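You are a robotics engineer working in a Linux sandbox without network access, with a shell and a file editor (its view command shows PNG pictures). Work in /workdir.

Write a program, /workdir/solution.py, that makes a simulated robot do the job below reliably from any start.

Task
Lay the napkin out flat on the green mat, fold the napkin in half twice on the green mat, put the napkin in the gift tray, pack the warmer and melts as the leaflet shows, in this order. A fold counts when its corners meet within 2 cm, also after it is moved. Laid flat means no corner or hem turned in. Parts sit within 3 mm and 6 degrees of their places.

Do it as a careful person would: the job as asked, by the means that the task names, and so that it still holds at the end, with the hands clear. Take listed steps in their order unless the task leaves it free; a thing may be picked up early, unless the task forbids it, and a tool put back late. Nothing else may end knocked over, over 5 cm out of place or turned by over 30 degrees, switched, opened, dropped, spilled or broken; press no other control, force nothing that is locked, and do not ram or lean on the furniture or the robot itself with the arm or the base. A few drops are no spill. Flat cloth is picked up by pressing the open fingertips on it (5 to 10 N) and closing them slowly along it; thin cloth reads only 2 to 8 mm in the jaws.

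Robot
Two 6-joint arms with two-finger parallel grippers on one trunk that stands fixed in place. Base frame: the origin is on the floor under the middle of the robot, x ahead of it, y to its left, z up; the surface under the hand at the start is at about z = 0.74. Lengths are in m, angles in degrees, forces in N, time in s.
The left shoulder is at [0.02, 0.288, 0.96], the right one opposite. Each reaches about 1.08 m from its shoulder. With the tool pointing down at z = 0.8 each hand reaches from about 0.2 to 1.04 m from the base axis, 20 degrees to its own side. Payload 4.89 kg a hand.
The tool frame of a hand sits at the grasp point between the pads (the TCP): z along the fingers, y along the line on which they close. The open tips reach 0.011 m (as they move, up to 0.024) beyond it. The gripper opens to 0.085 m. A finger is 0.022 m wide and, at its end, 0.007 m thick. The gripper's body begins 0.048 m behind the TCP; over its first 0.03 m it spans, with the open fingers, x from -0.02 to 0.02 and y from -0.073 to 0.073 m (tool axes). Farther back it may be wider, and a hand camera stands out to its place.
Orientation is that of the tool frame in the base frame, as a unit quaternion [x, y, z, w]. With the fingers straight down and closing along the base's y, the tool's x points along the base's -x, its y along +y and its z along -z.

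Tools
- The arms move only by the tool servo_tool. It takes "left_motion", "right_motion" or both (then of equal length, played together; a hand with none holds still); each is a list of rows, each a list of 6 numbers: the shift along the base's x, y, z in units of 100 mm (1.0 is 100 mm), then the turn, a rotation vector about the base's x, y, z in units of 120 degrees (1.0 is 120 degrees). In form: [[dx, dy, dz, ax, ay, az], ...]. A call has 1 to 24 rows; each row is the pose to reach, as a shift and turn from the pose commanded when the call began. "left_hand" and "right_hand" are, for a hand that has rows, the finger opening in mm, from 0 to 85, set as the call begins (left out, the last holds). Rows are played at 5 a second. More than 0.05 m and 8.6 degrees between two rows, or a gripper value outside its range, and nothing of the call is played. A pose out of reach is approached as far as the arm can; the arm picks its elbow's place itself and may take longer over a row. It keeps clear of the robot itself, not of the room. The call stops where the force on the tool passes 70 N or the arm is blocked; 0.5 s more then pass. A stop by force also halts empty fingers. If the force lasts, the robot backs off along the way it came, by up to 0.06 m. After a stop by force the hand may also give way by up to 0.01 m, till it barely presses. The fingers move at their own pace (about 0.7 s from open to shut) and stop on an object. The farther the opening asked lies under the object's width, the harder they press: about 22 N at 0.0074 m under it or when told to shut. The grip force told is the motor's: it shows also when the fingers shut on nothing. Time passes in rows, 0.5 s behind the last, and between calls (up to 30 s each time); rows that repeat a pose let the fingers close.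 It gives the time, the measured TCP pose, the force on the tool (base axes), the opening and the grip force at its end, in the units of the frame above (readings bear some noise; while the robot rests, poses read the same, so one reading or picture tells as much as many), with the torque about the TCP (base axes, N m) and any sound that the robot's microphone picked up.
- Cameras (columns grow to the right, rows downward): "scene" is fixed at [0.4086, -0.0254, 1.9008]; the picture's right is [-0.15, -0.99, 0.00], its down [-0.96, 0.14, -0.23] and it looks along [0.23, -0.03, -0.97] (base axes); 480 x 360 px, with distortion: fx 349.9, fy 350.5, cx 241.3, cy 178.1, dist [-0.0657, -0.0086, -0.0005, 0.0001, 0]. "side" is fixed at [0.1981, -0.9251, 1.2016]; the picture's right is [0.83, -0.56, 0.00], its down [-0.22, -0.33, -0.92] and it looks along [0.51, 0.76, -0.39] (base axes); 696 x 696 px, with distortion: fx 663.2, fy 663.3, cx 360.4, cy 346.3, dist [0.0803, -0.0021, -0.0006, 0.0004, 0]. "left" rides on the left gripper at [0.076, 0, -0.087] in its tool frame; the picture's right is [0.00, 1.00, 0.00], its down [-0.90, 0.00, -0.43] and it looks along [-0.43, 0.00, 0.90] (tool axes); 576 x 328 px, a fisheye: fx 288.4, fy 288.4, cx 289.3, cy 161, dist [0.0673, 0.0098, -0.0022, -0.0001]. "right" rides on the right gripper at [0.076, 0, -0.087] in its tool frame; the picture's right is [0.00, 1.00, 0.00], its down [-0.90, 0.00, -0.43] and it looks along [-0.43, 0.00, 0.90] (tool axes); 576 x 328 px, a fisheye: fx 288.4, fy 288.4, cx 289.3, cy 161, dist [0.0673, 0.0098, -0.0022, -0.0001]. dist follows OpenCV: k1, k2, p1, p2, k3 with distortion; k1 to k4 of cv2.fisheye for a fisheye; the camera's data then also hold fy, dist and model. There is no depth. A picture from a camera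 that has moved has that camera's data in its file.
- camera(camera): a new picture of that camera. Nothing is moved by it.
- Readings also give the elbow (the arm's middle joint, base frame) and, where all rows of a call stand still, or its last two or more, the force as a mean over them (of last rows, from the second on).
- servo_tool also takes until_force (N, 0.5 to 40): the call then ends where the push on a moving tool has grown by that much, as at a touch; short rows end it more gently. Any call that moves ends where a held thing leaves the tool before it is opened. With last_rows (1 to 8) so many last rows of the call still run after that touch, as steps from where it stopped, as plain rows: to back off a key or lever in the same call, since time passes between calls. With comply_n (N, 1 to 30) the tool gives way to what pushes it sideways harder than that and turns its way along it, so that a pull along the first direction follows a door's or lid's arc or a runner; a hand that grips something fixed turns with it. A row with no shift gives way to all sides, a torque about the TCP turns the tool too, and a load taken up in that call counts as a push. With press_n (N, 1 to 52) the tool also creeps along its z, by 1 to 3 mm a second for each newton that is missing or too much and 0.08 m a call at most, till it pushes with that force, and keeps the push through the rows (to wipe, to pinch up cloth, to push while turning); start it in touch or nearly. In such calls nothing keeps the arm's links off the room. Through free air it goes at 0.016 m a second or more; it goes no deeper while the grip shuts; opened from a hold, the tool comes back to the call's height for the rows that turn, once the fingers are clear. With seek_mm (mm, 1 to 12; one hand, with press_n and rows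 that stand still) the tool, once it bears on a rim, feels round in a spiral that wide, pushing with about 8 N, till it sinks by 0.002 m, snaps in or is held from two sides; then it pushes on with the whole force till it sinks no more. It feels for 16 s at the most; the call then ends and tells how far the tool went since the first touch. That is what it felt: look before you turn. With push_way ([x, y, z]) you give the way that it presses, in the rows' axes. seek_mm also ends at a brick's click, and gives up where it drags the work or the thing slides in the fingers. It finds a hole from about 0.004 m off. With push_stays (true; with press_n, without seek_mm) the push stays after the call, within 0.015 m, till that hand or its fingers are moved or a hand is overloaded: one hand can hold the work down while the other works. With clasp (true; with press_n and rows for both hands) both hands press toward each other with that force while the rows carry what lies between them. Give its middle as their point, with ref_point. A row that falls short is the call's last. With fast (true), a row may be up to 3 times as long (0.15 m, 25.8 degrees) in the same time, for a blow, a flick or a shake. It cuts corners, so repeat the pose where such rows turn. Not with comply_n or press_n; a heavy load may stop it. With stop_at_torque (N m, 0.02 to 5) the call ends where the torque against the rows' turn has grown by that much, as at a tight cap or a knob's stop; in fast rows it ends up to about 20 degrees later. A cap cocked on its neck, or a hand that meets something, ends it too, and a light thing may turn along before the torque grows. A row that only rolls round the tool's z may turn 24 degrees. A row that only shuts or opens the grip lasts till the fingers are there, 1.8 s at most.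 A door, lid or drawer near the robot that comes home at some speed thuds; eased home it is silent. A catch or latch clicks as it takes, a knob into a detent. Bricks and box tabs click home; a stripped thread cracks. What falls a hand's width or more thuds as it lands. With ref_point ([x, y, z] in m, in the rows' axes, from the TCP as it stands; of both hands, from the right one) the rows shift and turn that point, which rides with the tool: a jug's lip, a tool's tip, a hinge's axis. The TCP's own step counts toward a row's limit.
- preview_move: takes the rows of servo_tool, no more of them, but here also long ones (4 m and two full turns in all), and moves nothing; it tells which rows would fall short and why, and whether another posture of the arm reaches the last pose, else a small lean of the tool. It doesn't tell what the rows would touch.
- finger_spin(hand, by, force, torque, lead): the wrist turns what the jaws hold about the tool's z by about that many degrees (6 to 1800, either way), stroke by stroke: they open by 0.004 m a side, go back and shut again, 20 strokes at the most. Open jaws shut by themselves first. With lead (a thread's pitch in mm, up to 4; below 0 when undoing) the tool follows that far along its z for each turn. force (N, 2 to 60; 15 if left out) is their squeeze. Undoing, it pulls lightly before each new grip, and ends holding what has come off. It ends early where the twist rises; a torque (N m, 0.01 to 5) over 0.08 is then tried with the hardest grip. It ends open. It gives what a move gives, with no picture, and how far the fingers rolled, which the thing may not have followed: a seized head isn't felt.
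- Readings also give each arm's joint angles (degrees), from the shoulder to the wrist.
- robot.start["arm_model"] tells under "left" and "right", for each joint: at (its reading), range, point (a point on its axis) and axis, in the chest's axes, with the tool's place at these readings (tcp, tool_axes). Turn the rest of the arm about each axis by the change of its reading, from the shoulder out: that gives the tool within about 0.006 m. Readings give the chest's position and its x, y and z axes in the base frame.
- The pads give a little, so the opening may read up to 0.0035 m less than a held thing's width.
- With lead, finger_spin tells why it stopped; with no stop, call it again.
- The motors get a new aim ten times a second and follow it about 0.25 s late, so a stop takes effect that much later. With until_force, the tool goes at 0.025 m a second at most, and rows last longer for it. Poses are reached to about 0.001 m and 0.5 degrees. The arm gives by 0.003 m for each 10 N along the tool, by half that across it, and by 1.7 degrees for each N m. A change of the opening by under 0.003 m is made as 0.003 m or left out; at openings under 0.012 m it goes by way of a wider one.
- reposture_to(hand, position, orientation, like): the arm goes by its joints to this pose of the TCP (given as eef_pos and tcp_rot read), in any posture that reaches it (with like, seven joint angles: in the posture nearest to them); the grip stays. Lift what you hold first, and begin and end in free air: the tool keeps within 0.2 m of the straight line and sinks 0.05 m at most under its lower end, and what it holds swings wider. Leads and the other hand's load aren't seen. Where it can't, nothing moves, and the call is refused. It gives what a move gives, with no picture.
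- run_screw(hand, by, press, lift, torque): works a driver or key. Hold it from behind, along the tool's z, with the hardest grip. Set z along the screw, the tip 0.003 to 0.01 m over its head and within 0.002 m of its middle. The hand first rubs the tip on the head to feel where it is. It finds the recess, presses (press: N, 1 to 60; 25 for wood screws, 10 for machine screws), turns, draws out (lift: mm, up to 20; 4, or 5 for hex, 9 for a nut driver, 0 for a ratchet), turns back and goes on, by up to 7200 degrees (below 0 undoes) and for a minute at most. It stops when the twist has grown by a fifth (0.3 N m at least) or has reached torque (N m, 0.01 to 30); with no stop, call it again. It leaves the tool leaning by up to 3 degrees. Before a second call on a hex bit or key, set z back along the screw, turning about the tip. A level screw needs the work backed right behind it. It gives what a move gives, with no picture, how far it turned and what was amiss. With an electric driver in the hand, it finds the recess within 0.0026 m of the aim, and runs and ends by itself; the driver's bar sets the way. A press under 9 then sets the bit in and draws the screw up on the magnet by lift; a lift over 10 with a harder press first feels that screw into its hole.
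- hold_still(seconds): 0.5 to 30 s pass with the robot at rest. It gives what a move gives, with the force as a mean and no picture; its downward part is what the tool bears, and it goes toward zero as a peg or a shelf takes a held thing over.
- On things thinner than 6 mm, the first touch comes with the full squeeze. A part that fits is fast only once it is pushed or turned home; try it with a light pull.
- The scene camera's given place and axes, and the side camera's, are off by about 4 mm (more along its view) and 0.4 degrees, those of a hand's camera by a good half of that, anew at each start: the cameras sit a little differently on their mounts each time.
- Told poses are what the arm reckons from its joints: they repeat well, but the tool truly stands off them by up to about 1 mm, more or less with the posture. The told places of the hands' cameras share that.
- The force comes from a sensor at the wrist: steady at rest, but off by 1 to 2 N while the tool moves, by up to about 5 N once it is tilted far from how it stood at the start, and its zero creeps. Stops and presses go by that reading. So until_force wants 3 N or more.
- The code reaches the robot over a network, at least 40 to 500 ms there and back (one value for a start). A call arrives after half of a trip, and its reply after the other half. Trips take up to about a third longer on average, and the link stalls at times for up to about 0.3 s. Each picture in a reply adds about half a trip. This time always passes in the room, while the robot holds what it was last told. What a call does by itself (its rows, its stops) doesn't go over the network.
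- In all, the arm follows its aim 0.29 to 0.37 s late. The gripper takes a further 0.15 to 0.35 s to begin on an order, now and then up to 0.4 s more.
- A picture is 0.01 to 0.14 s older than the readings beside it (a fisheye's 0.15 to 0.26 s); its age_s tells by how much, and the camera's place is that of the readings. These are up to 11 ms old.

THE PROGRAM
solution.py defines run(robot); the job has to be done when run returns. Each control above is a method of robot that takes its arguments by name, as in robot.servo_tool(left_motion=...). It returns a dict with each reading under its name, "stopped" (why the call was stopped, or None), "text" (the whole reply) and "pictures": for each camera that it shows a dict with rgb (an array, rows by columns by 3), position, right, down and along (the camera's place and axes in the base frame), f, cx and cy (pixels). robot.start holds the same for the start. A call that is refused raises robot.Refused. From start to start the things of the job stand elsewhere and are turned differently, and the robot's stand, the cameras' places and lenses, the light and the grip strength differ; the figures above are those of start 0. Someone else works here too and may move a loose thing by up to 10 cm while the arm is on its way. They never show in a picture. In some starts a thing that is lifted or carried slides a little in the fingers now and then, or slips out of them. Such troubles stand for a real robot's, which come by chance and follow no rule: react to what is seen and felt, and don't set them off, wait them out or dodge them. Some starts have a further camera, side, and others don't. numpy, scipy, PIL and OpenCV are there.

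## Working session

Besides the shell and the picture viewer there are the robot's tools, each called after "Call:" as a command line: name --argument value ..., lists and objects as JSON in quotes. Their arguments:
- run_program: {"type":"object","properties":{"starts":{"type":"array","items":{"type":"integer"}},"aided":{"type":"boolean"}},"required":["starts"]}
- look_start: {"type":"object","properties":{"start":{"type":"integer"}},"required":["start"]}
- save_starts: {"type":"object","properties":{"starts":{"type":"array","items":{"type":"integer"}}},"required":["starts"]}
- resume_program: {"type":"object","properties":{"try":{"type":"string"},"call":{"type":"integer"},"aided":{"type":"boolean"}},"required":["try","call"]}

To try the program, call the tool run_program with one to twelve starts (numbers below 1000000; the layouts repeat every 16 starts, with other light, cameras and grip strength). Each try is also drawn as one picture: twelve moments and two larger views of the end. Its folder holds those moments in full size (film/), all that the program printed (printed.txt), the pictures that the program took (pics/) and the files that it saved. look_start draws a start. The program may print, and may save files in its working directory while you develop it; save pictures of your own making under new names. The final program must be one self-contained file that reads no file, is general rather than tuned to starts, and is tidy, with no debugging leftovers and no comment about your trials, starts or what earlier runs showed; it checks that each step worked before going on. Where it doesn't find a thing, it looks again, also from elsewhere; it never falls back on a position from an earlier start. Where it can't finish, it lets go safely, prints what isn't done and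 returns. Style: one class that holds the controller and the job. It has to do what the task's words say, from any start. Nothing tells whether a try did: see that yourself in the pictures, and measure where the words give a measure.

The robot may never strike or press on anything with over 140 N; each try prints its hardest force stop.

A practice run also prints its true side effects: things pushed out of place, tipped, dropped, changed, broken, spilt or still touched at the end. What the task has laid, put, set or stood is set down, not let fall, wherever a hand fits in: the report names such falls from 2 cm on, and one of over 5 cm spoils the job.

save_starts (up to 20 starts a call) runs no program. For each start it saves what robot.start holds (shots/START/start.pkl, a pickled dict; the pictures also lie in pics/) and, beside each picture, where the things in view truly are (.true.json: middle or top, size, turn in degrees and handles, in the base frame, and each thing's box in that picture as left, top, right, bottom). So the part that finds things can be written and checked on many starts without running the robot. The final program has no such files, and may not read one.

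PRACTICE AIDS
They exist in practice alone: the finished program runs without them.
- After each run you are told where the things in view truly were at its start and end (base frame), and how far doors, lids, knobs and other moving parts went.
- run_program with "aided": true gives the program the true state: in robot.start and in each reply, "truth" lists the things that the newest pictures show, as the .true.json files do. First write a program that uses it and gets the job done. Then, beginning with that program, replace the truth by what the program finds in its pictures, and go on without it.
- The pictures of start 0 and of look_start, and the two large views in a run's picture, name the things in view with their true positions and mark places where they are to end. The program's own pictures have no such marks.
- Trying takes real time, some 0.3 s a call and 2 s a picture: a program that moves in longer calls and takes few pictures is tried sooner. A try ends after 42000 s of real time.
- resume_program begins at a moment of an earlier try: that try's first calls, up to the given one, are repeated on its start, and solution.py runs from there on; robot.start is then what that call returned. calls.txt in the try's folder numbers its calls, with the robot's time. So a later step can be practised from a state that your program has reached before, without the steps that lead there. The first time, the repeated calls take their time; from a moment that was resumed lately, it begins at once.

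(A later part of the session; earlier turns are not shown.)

```bash
cd /workdir && ls && cat mk.sh && wc -l src/*
```

```text
cc.py
crop.py
dr.pkl
dr.py
ds.pkl
ds.py
dv.py
err.json
err2.json
fake.py
fq.py
fq2.py
ft.py
ft2.py
ga.py
geo.py
gt.py
hl.py
hm.py
ie.py
ie2.py
ie3.py
ie4.py
ik.py
ik2.py
lefts.py
lg.sh
lib.py
mk.sh
mont.py
old
p1.py
p2.py
p3.py
p4.py
p5.py
p6.py
p7.py
p8.py
pick.py
pics
pk.py
rc.py
rl.py
runs
seq.sh
sh.py
shots
show.py
sidecrop.py
sides.py
sk.py
solution.py
sq.py
src
st.py
start0
strip.py
sub.py
sw.py
sw2.py
t1.py
t10.py
t2.py
t3.py
t4.py
t5.py
t6.py
t7.py
t8.py
t9.py
tail_notes.py
tip2.py
tipcrop.py
tips1.py
v
v1.png
#!/bin/sh
cd /workdir; python3 - "$1" <<'P'
import sys,ast,re
r=lambda n: open(f'src/{n}.py').read()
h=r('a_head'); i=h.index('\n\ndef unit'); p=r('a2_parts'); j=p.index('\n\ndef circle')
s=h[:i]+p[:j]+h[i:].rstrip('\n')+'\n'+p[j:]+''.join(r(n) for n in ('b_motion','c_cloth_vision','d_cloth','e_parts_vision','f_pack','g_job'))
if sys.argv[1]!='final': s+=r('z_dev')+r('x_common')+r(sys.argv[1])
else:
    s=''.join(l for l in s.splitlines(True) if not re.match(r'\s*self\.(note|w|report|describe)\(|\s*self\.fits =',l) and not l.rstrip().endswith('#D'))
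    s=re.sub(r'\n*(    # -{20,})',r'\n\n\1',s); s=re.sub(r'\n{3,}(    \S)',r'\n\n\1',s); s=s.rstrip('\n')+'\n'
ast.parse(s); open('solution.py','w').write(s)
P
   176 src/a2_parts.py
   101 src/a_head.py
   138 src/b_motion.py
   161 src/c_cloth_vision.py
   534 src/d_cloth.py
    95 src/e_parts_vision.py
   271 src/f_pack.py
   100 src/g_job.py
     5 src/run1.py
    35 src/run10.py
    31 src/run11.py
    13 src/run12.py
    34 src/run13.py
    36 src/run14.py
    30 src/run15.py
    15 src/run16.py
     9 src/run17.py
    30 src/run18.py
    19 src/run19.py
    28 src/run2.py
     7 src/run20.py
     6 src/run21.py
    25 src/run22.py
     9 src/run23.py
     6 src/run24.py
    37 src/run25.py
    71 src/run26.py
    59 src/run27.py
    17 src/run28.py
    12 src/run29.py
    13 src/run3.py
     8 src/run30.py
     4 src/run31.py
    11 src/run32.py
    18 src/run33.py
    11 src/run34.py
    19 src/run4.py
    27 src/run5.py
    26 src/run6.py
    31 src/run7.py
    33 src/run8.py
    34 src/run9.py
    70 src/x_common.py
    58 src/z_dev.py
  2473 total
```

```bash
cd /workdir && cat src/a_head.py src/g_job.py
```

```text
"""Spread, fold and pack a napkin, then pack a melt warmer and its wax melts into a gift tray."""
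from collections import namedtuple
from functools import partial

import cv2
import numpy as np
from scipy import ndimage, optimize
from scipy.spatial.transform import Rotation

HANDS = ("left", "right")
TABLE = 0.74
SHOULDER_Z = 0.96
ARM_AXIS = {"left": np.array([0.06, 0.42]), "right": np.array([0.06, -0.42])}
WRIST_TURN = 173.0     # how far a hand turns either way from the plane of its arm
ARM_ROOM = 0.245       # how near a hand may come to the axis of its arm
TIP = 0.023            # how far nearly shut fingertips reach beyond the TCP
MAT = 0.44
NAPKIN = 0.335
INSET = 0.027          # how far from its tip a corner is pinched
PATIENCE = 1200.0      # the clock time up to which a fold that is not neat is done again
NAPKIN_TIME = 1700.0   # the clock time after which the napkin is given up
CELL = 0.0015          # metres per pixel in top views of the mat
HEM_HELD = 0.028       # how far short of the far hem the fingers land in the second fold
FOLD_HELD = 0.062      # how much of the last fold is in the jaws on the way to the tray


def unit(degrees):
    return np.array([np.cos(np.radians(degrees)), np.sin(np.radians(degrees))])


def heading(v):
    return float(np.degrees(np.arctan2(v[1], v[0])))


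def wrap(degrees, period=360.0):
    return (degrees + period / 2) % period - period / 2


def norm(v):
    return np.linalg.norm(v, axis=-1)


def disc(radius):
    size = 2 * int(round(radius)) + 1
    return cv2.getStructuringElement(cv2.MORPH_ELLIPSE, (size, size))


def project(pic, points):
    """Pixels at which a picture shows points of the base frame."""
    d = np.asarray(points, float) - pic["position"]
    x, y, z = d @ pic["right"], d @ pic["down"], d @ pic["along"]
    k = pic.get("dist", np.zeros(5))
    if pic.get("model") == "fisheye":
        r = np.maximum(np.hypot(x, y), 1e-9)
        t = np.arctan2(r, z)
        s = t * np.polyval([k[3], k[2], k[1], k[0], 1.0], t * t) / r
        u, v = x * s, y * s
    else:
        a, b = x / np.maximum(z, 1e-3), y / np.maximum(z, 1e-3)
        r2 = np.minimum(a * a + b * b, 1.5)
        s = np.polyval([k[4], k[1], k[0], 1.0], r2)
        u = a * s + 2 * k[2] * a * b + k[3] * (r2 + 2 * a * a)
        v = b * s + k[2] * (r2 + 2 * b * b) + 2 * k[3] * a * b
    return np.stack([u * pic["f"] + pic["cx"], v * pic.get("fy", pic["f"]) + pic["cy"]], -1)


def grid(centre, half_x, half_y, cell):
    """The x and y of every pixel of a top view; rows run along x, columns along y."""
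    xs = centre[0] + np.arange(-round(half_x / cell), round(half_x / cell) + 1) * cell
    ys = centre[1] + np.arange(-round(half_y / cell), round(half_y / cell) + 1) * cell
    return np.stack(np.meshgrid(xs, ys, indexing="ij"), -1)


def top_view(pic, xy, z):
    """The picture's colours on the level z, and which of them the camera really sees."""
    uv = project(pic, np.concatenate([xy, np.full(xy.shape[:-1] + (1,), z)], -1)).astype(np.float32)
    seen = cv2.remap(pic["free"], uv[..., 0], uv[..., 1], cv2.INTER_LINEAR) == 255
    rgb = cv2.remap(np.ascontiguousarray(pic["rgb"]), uv[..., 0], uv[..., 1], cv2.INTER_LINEAR)
    return rgb.astype(np.float32), seen


def tints(rgb):
    """Red over green and green over blue, as logarithms: they hardly change with shade."""
    logs = np.log(rgb + 8.0)
    return logs[..., 0] - logs[..., 1], logs[..., 1] - logs[..., 2]


def terracotta(rgb):
    """Which pixels have the napkin's colour, also where the red is overexposed."""
    red, yellow = tints(rgb)
    return (red > np.interp(rgb[..., 0], [235, 252], [0.4, 0.3])) & (red > 0.75 * yellow)


def largest(mask, weight=None):
    labels, count = ndimage.label(mask)
    if not count:
        return np.zeros(mask.shape, bool)
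    sizes = ndimage.sum(mask if weight is None else weight, labels, np.arange(1, count + 1))
    return labels == 1 + np.argmax(sizes)



    # ------------------------------------------------------------------ the job

    def find_mat(self):
        pics = [self.unmasked(camera, self.robot.start["pictures"][camera]) for camera in ("scene", "left")]
        for xy in ((0.55, 0.15), (0.7, 0.35), (0.7, 0.0)):
            self.mat = self.spot_mat(pics)
            if self.mat is not None:
                return True
            pics.append(self.view(np.array(xy), 1.15, 0, "left"))
        return False

    def get_bearings(self):
        """Find the mat and the tray, and learn how both hand cameras sit."""
        if not self.find_mat():
            return False
        self.go({"left": self.park("left")})
        if not self.find_tray():
            return False
        self.go({"right": [self.raised("right", 0.95), self.aim("right", self.on_mat(-0.2, -0.62), 1.0)]})
        self.fit_sockets("left")
        mat = self.spot_mat([self.survey()])
        self.mat = self.mat if mat is None else mat
        return True

    def leeway(self):
        """How much a measure of the napkin may exceed its limit: more as the time for doing it again runs out."""
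        return np.interp(self.now["clock"] / PATIENCE, [0.5, 0.95, 1.0], [1.0, 1.25, 2.5])

    def folds_in(self, cloth, before):
        """How often the napkin is folded: as often as before or once more. 0 if it lies flat, None if it is amiss."""
        if self.unflatness(cloth) < min(self.leeway(), 1.5):
            return 0
        if before in (0, 1) and self.misfold(cloth, 1) < self.leeway():
            return 1
        if before in (1, 2) and self.misfold(cloth, 2) < self.leeway() and self.stagger_on_mat(cloth) < self.leeway():
            return 2
        return None

    def pack_napkin(self):
        """Spread, fold and stow the napkin. Each look at it decides what comes next."""
        folds = None
        while self.now["clock"] < NAPKIN_TIME:
            cloth = self.see_cloth(self.survey())
            if cloth is None:
                folds = None
                if not self.fetch():
                    return False
                continue
            before, folds = folds, self.folds_in(cloth, folds)
            self.describe(cloth, folds)
            if folds is None and before is not None and cloth["area"] < 0.07:
                done = self.open_up(cloth, folded=True)
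            elif folds is None:
                done = self.spread(cloth)
            elif folds < 2:
                done = self.turn_over(cloth) if folds else self.drape(cloth)
            else:
                done = self.find_tray() and self.stow(cloth)
                stagger = self.stagger_in_tray() if done else np.inf
                if self.keep(stagger):  #D
                    continue  #D
                if stagger < self.leeway():
                    self.doubts += ["the napkin's corners may not meet within 2 cm"] * int(stagger > 1.1)
                    return True
            if not done:
                self.note("abandon", shot=True)
                self.abandon()
        return False

    def clear_hands(self):
        self.go({hand: [self.raised(hand, 0.9), self.park(hand)] for hand in HANDS})

    def work(self):
        steps = {"finding the mat and the tray": self.get_bearings, "the napkin": self.pack_napkin,
                 "finding the sockets": self.find_tray}
        steps.update({"the " + name: partial(self.pack, name) for name in PARTS})
        try:
            for name, step in list(steps.items()):
                if not step():
                    break
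                del steps[name]
        except self.robot.Refused as refusal:
            print("The robot refused a move:", refusal)
            self.put_down()
        if self.mat is not None:
            self.clear_hands()
        print("Not done: " + ", ".join(steps) if steps else "The gift tray is packed.", *self.doubts, sep="\n")

    def put_down(self):
        """Lower whatever a hand still holds until it touches, and let it go."""
        for hand in HANDS:
            if self.now[hand + "_grasp_force"] > 2:
                pose = self.pose(hand)
                self.go({hand: pose + (TABLE + TIP - pose[2]) * UP}, speed=0.025, until_force=5)
                self.stay([hand], grip=min(1000 * self.width(hand) + 12, 85))


def run(robot):
    GiftPacker(robot).work()
```

```bash
cd /workdir && cat src/b_motion.py src/c_cloth_vision.py
```

```text
class GiftPacker:
    """The controller and the job.

    A pose is [x, y, z, yaw, lean x, lean y]. Yaw is the heading of the hand: its camera trails
    and its jaws close across it. Lean is the level way in which the fingers point, in degrees.
    """

    def __init__(self, robot):
        self.robot = robot
        self.now = robot.start
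        self.mat = None
        self.twist = {}
        self.tips_tried = []
        self.hems_tried = []
        self.camera_errors = {}
        self.tray = None
        self.loose = {}
        self.packed = []
        self.doubts = []

    # ------------------------------------------------------------------ motion

    @staticmethod
    def attitude(pose):
        lean = Rotation.from_rotvec([pose[5], -pose[4], 0.0], degrees=True)
        return lean * Rotation.from_euler("yz", [180.0, pose[3]], degrees=True)

    @staticmethod
    def facing(hand, xy):
        """The heading of the arm's plane when the hand is over xy."""
        out = xy - ARM_AXIS[hand]
        offset = np.degrees(np.arcsin(min(0.134 / norm(out), 1.0)))
        return heading(out) + (offset if hand == "left" else -offset)

    def pose(self, hand):
        place, turn = np.array(self.now[hand + "_eef_pos"]), Rotation.from_quat(self.now[hand + "_tcp_rot"])
        along = turn.apply([0.0, 0.0, 1.0])
        lean = along[:2] / max(norm(along[:2]), 1e-9) * np.degrees(np.arccos(np.clip(-along[2], -1, 1)))
        upright = Rotation.from_rotvec([-lean[1], lean[0], 0.0], degrees=True) * turn
        about = self.facing(hand, place[:2]) + self.now[hand + "_joint angles"][-1] * (1 if hand == "left" else -1)
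        return np.array([*place, about + wrap(heading(upright.apply([-1.0, 0.0, 0.0])) - about), *lean])

    def width(self, hand):
        return self.now[hand + "_width"]

    def reaches(self, hand, pose):
        along = self.attitude(pose).apply([0.0, 0.0, 1.0])
        wrist = np.asarray(pose[:3]) - 0.242 * along
        out = wrist[:2] - ARM_AXIS[hand]
        pitch = np.arctan2(along[:2] @ out / norm(out), -along[2])
        radius = np.sqrt(max(out @ out - 0.134 ** 2, 0.0))
        return np.hypot(radius - 0.1 * np.cos(pitch), wrist[2] - 0.1 * np.sin(pitch) - SHOULDER_Z) < 0.802

    def placed(self, xy, z, yaw, lean, ahead=0.0):
        """The pose that puts the point `ahead` of the TCP at xy and z."""
        pose = np.array([*xy, z, yaw, *lean])
        pose[:3] -= self.attitude(pose).apply([0.0, 0.0, ahead])
        return pose

    def aim(self, hand, xy, z, yaw=0.0, lean=(0.0, 0.0), ahead=0.0):
        """Like placed, but where the arm would fall short the hand leans outward as needed."""
        facing, out = self.facing(hand, xy), unit(heading(xy - ARM_AXIS[hand]))
        yaw = np.clip(yaw, facing - WRIST_TURN, facing + WRIST_TURN)
        for more in range(0, 62, 2):
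            pose = self.placed(xy, z, yaw, np.asarray(lean) + more * out, ahead)
            if self.reaches(hand, pose):
                break
        return pose

    def raised(self, hand, z):
        pose = self.pose(hand)
        return self.aim(hand, pose[:2], max(z, pose[2]), pose[3], pose[4:])

    def call(self, name, **arguments):
        self.now = getattr(self.robot, name)(**arguments)
        return self.now["stopped"]

    def go(self, paths, speed=0.24, grip=None, **options):
        """Take the hands through lists of poses together. Returns why the move stopped, or None."""
        paths = {hand: [self.pose(hand), *np.atleast_2d(path)] for hand, path in paths.items()}
        count = max(len(path) for path in paths.values())
        paths = {hand: np.array(path + path[-1:] * (count - len(path))) for hand, path in paths.items()}
        spans = np.full(count - 1, 1e-3)
        for path in paths.values():
            turns = Rotation.concatenate([self.attitude(pose) for pose in path])
            steps = np.diff(path, axis=0)
            angles = np.maximum(np.degrees((turns[1:] * turns[:-1].inv()).magnitude()), norm(steps[:, 3:]))
            spans = np.maximum(spans, np.maximum(norm(steps[:, :3]) / speed, angles / 40.0))
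        knots = np.concatenate([[0.0], np.cumsum(spans)])
        pace = np.ones(int(np.ceil(knots[-1] / 0.2)) + (knots[-1] > 0.3))
        pace[[0, -1]] = 0.5
        times = np.cumsum(pace) / pace.sum() * knots[-1]
        poses = {hand: np.array([np.interp(times, knots, column) for column in path.T]).T
                 for hand, path in paths.items()}
        origin = {hand: path[0] for hand, path in paths.items()}
        for part in np.array_split(np.arange(len(times)), -(-len(times) // 24)):
            arguments = dict(options)
            for hand in paths:
                back = self.attitude(origin[hand]).inv()
                arguments[hand + "_motion"] = [
                    [*((pose[:3] - origin[hand][:3]) * 10).tolist(),
                     *((self.attitude(pose) * back).as_rotvec(degrees=True) / 120).tolist()]
                    for pose in poses[hand][part]]
                if grip and hand in grip:
                    arguments[hand + "_hand"] = float(grip[hand])
                origin[hand] = poses[hand][part[-1]]
            if self.call("servo_tool", **arguments):
                return self.now["stopped"]
        short = max(norm(self.pose(hand)[:3] - path[-1, :3]) for hand, path in paths.items())
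        return "fell short" if short > 0.015 else None

    def stay(self, hands, rows=1, grip=None, **options):
        """Rows that stand still: to open, shut or press."""
        for hand in hands:
            options[hand + "_motion"] = [[0.0] * 6] * rows
            if grip is not None:
                options[hand + "_hand"] = float(grip)
        return self.call("servo_tool", **options)

    def look(self, camera):
        return self.unmasked(camera, self.robot.camera(camera=camera)["pictures"][camera])

    def unmasked(self, camera, pic):
        """The picture with "free" added: the pixels that the camera's own fingers do not cover."""
        free = np.full(pic["rgb"].shape[:2], 255, np.uint8)
        if camera in HANDS:
            pose, half = self.pose(camera), self.width(camera) / 2
            tip = 0.027 - 0.014 * (half / 0.0425) ** 3
            for side in (-1, 1):
                for x, ys, zs in ((0.013, (-0.003, 0.011), (-0.03, tip)), (0.018, (0.0, 0.018), (-0.04, tip - 0.022)),
                                  (0.022, (-0.006, 0.034), (-0.06, tip - 0.036))):
                    box = [(sx * x, side * (half + y), z) for sx in (-1, 1) for y in ys for z in zs]
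                    pixels = project(pic, pose[:3] + self.attitude(pose).apply(box))
                    cv2.fillConvexPoly(free, cv2.convexHull(pixels.astype(np.int32)), 0)
        lab = cv2.cvtColor(np.asarray(pic["rgb"], np.float32) / 255, cv2.COLOR_RGB2Lab) * np.float32([0.7, 1, 1])
        pic = dict(pic, free=free, lab=cv2.GaussianBlur(lab, (0, 0), 0.7))
        return nudged(pic, self.camera_errors[camera]) if camera in self.camera_errors else pic

    # ------------------------------------------------------------------ seeing the mat and the napkin

    @staticmethod
    def spot_mat(pics):
        """The middle of the green square, from pictures that may each show only part of it."""
        cell = 0.004
        xy = grid((0.7, 0.1), 0.55, 0.7, cell)
        votes = np.zeros(xy.shape[:2], np.float32)
        for pic in pics:
            rgb, seen = top_view(pic, xy, TABLE)
            red, yellow = tints(cv2.GaussianBlur(rgb, (0, 0), 1.0))
            green = seen & (red < -0.1) & (yellow > 0.22)
            votes += cv2.morphologyEx(green.astype(np.uint8), cv2.MORPH_OPEN, disc(2))
        side = int(round(MAT / cell)) | 1
        inside = cv2.boxFilter(np.minimum(votes, 1.0), -1, (side, side), borderType=cv2.BORDER_CONSTANT)
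        if inside.max() < 0.3:
            return None
        return xy[inside > inside.max() - 0.002].mean(0)

    @staticmethod
    def napkin_mask(pic, xy, z):
        """Where the level z shows the napkin's terracotta, with the stripes between."""
        rgb, seen = top_view(pic, xy, z)
        rgb = cv2.GaussianBlur(rgb, (0, 0), 0.8)
        strong = seen & terracotta(rgb) & (rgb[..., 0] > 45)
        return cv2.morphologyEx(strong.astype(np.uint8), cv2.MORPH_CLOSE, disc(5)) > 0

    def see_cloth(self, pic):
        """The napkin as seen from above: its mask, its area and its outline."""
        xy = grid(self.mat + (0.07, 0.08), 0.30, 0.31, CELL)
        rgb, seen = top_view(pic, xy, TABLE + 0.003)
        rgb = cv2.GaussianBlur(rgb, (0, 0), 0.8)
        red = tints(rgb)[0]
        on_mat = seen & (np.abs(xy - self.mat).max(-1) < MAT / 2 - 0.009)
        green = on_mat & (red < -0.08)
        if green.sum() < 500:
            return None
        mat_red, mat_light = np.median(red[green]), np.median(rgb[..., 1][green])
        strong = seen & (terracotta(rgb) | on_mat & (red > 0.22)) & (rgb[..., 0] > 0.3 * mat_light)
        pale = on_mat & (red > 0.2 * mat_red) & ((rgb[..., 0] > 0.95 * mat_light) | (red > 0.25))
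        strong = cv2.morphologyEx(strong.astype(np.uint8), cv2.MORPH_CLOSE, disc(5)) > 0
        mask = cv2.morphologyEx((strong | pale).astype(np.uint8), cv2.MORPH_OPEN, disc(1)) > 0
        labels, count = ndimage.label(mask)
        sizes = ndimage.sum(strong & on_mat, labels, np.arange(count + 1)) * CELL ** 2
        mask = ndimage.binary_fill_holes(mask & (sizes > 0.0003)[labels])
        rim = mask & ~ndimage.binary_erosion(mask) & ndimage.binary_erosion(seen, iterations=3)
        if rim.sum() < 20:
            return None
        return {"xy": xy, "rgb": rgb, "mask": mask, "area": mask.sum() * CELL ** 2, "outline": xy[rim]}

    @staticmethod
    def inward_at(cloth, point, radius=0.045):
        """The way from a point of the outline into the napkin, and how much of a disc there it fills."""
        near = cloth["xy"][cloth["mask"]] - point
        near = near[norm(near) < radius]
        if not len(near):
            return 0.0, 0.0
        return heading(near.mean(0)), len(near) * CELL ** 2 / (np.pi * radius ** 2)

    @staticmethod
    def edges_round(outline, tip, inward, nearest, farthest):
        """The angle between the two edges at some distance from a tip, and the point where they would meet."""
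        ring = outline[(norm(outline - tip) > nearest) & (norm(outline - tip) < farthest)]
        across = (ring - tip) @ unit(inward + 90)
        edges = []
        for points in (ring[across > 0], ring[across <= 0]):
            if len(points) < 8:
                return 0.0, tip
            middle = points.mean(0)
            way = np.linalg.svd(points - middle, full_matrices=False)[2][0]
            edges.append((middle, way * np.sign(way @ (middle - tip))))
        (first, one), (second, other) = edges
        angle = abs(wrap(heading(one) - heading(other)))
        if not 30 < angle < 150:
            return angle, tip
        return angle, first + one * np.linalg.solve(np.column_stack([one, -other]), second - first)[0]

    def corner_near(self, cloth, place, inward, within):
        """The tip of the outline near a place, and how far it is from being a plain square corner."""
        outline = cloth["outline"]
        near = outline[norm(outline - place) < within]
        if len(near) < 8:
            return None
        tip = near[np.argmin(near @ unit(inward))]
        angle = self.edges_round(outline, tip, inward, 0.008, 0.04)[0]
        wide, apex = self.edges_round(outline, tip, inward, 0.04, 0.11)
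        cut = (tip - apex) @ unit(inward)
        flaw = max((angle - 90) / 24, (90 - angle) / 42, abs(wide - 90) / 16, cut / 0.011, norm(tip - apex) / 0.018)
        return {"tip": tip, "inward": inward, "flaw": flaw}

    @staticmethod
    def square_corner(cloth, tip, ways):
        """Where two edges meet that run along ways from about a tip; the tip itself if they are not seen."""
        for within in (0.025, 0.012):
            local = (cloth["outline"] - tip) @ ways.T
            edges = [local[(np.abs(local[:, 1 - k] - 0.026) < 0.016) & (np.abs(local[:, k]) < within), k] for k in (0, 1)]
            if min(map(len, edges)) < 8:
                break
            tip = tip + [np.median(edge) for edge in edges] @ ways
        return tip

    def corners(self, cloth):
        """The four corners of a napkin that lies roughly square, counterclockwise from the near left one."""
        turn = wrap(cv2.minAreaRect(cloth["outline"].astype(np.float32) * 1000)[2], 90)
        return [self.corner_near(cloth, self.mat, inward, 1.0) for inward in turn - 45 + 90 * np.arange(4)]

    def measure(self, cloth):
        """The lengths of the four sides, and how far the outline strays from them."""
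        tips = np.array([corner["tip"] for corner in self.corners(cloth)])
        sides = np.roll(tips, -1, 0) - tips
        inside = np.min([(cloth["outline"] - tip) @ unit(heading(side) + 90) for tip, side in zip(tips, sides)], 0)
        return norm(sides), np.abs(inside).max()

    def unflatness(self, cloth):
        """How far the napkin is from lying flat on the mat. Up to 1 is good, as with the next two measures."""
        corners, (sides, stray) = self.corners(cloth), self.measure(cloth)
        if max(np.abs(corner["tip"] - self.mat).max() for corner in corners) > MAT / 2:
            return np.inf
        return max(max(corner["flaw"] for corner in corners) / 1.35, (NAPKIN - sides.min()) / 0.019, stray / 0.012,
                   (1 - cloth["area"] / NAPKIN ** 2) / 0.09)

    def misfold(self, cloth, times):
        """How far the outline is from that of a napkin folded so many times, its open corners to the left."""
        corners, (sides, stray) = self.corners(cloth), self.measure(cloth)
        if times == 2:
            return max(np.abs(sides - 0.163).max() / 0.015, stray / 0.014)
        return max(np.abs(sides - [0.165, 0.338, 0.165, 0.333]).max() / 0.011, stray / 0.011,
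                   corners[0]["flaw"] / 0.9, corners[3]["flaw"] / 0.9)

    def stagger(self, pic, centre, z, inward):
        """How far the layers of the twice folded napkin are from covering each other.

        A hem that lies short of those below shows as a dark line or a stripe within the outline.
        inward is the way into the napkin from its four corners.
        """
        xy = grid(centre, 0.15, 0.15, 0.001)
        rgb, seen = top_view(pic, xy, z)
        rgb = cv2.GaussianBlur(rgb, (0, 0), 0.8)
        red, yellow = tints(rgb)
        dyed = seen & (red > 0.5) & (red > 0.75 * yellow)
        dyed &= largest(cv2.morphologyEx(np.uint8(dyed), cv2.MORPH_CLOSE, disc(9)))
        if dyed.sum() < 12000:
            return np.inf
        stripes = (seen & (red > 0.0) & (red < 0.35) & (yellow < np.median(yellow[dyed]) - 0.21)
                   & (rgb[..., 0] > 0.8 * np.median(rgb[..., 0][dyed])) & (cv2.dilate(np.uint8(dyed), disc(9)) > 0))
        mask = cv2.morphologyEx(cv2.morphologyEx(np.uint8(dyed | stripes), cv2.MORPH_CLOSE, disc(4)), cv2.MORPH_OPEN, disc(4))
        mask = cv2.fillConvexPoly(np.zeros_like(mask), cv2.convexHull(cv2.findNonZero(mask)), 1) > 0
        plain = np.float32(ndimage.binary_erosion(dyed, iterations=2))
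        light = np.log(rgb[..., 0] + rgb[..., 1] + 10) * plain
        around, here = (cv2.GaussianBlur(light, (0, 0), blur) / (cv2.GaussianBlur(plain, (0, 0), blur) + 1e-6)
                        for blur in (2.5, 0.7))
        lines = ndimage.label((around - here > 0.035) & (plain > 0), np.ones((3, 3)))[0]
        hems = (lines > 0) & (np.bincount(lines.ravel()) >= 15)[lines]
        depth = ndimage.distance_transform_edt(mask) * 0.001
        out = norm(xy - xy[mask][np.argmin(xy[mask] @ unit(inward))])
        short = max(depth[hems & (out < 0.055)].max(initial=0.0), depth[stripes & (out < 0.06)].max(initial=0.0) - 0.007)
        creases = (hems & (depth > 0.04) & (out < 0.15)).sum()
        longest = max(cv2.minAreaRect(np.float32(xy[mask]) * 1000)[1]) / 1000
        self.note(f"stagger short {short * 1000:.0f} creases {creases} longest {longest * 1000:.0f} at {np.round((xy[out == 0][0] - self.mat) * 1000)}")
        return max(short / 0.018, creases / 130, (longest - NAPKIN / 2) / 0.018)
```

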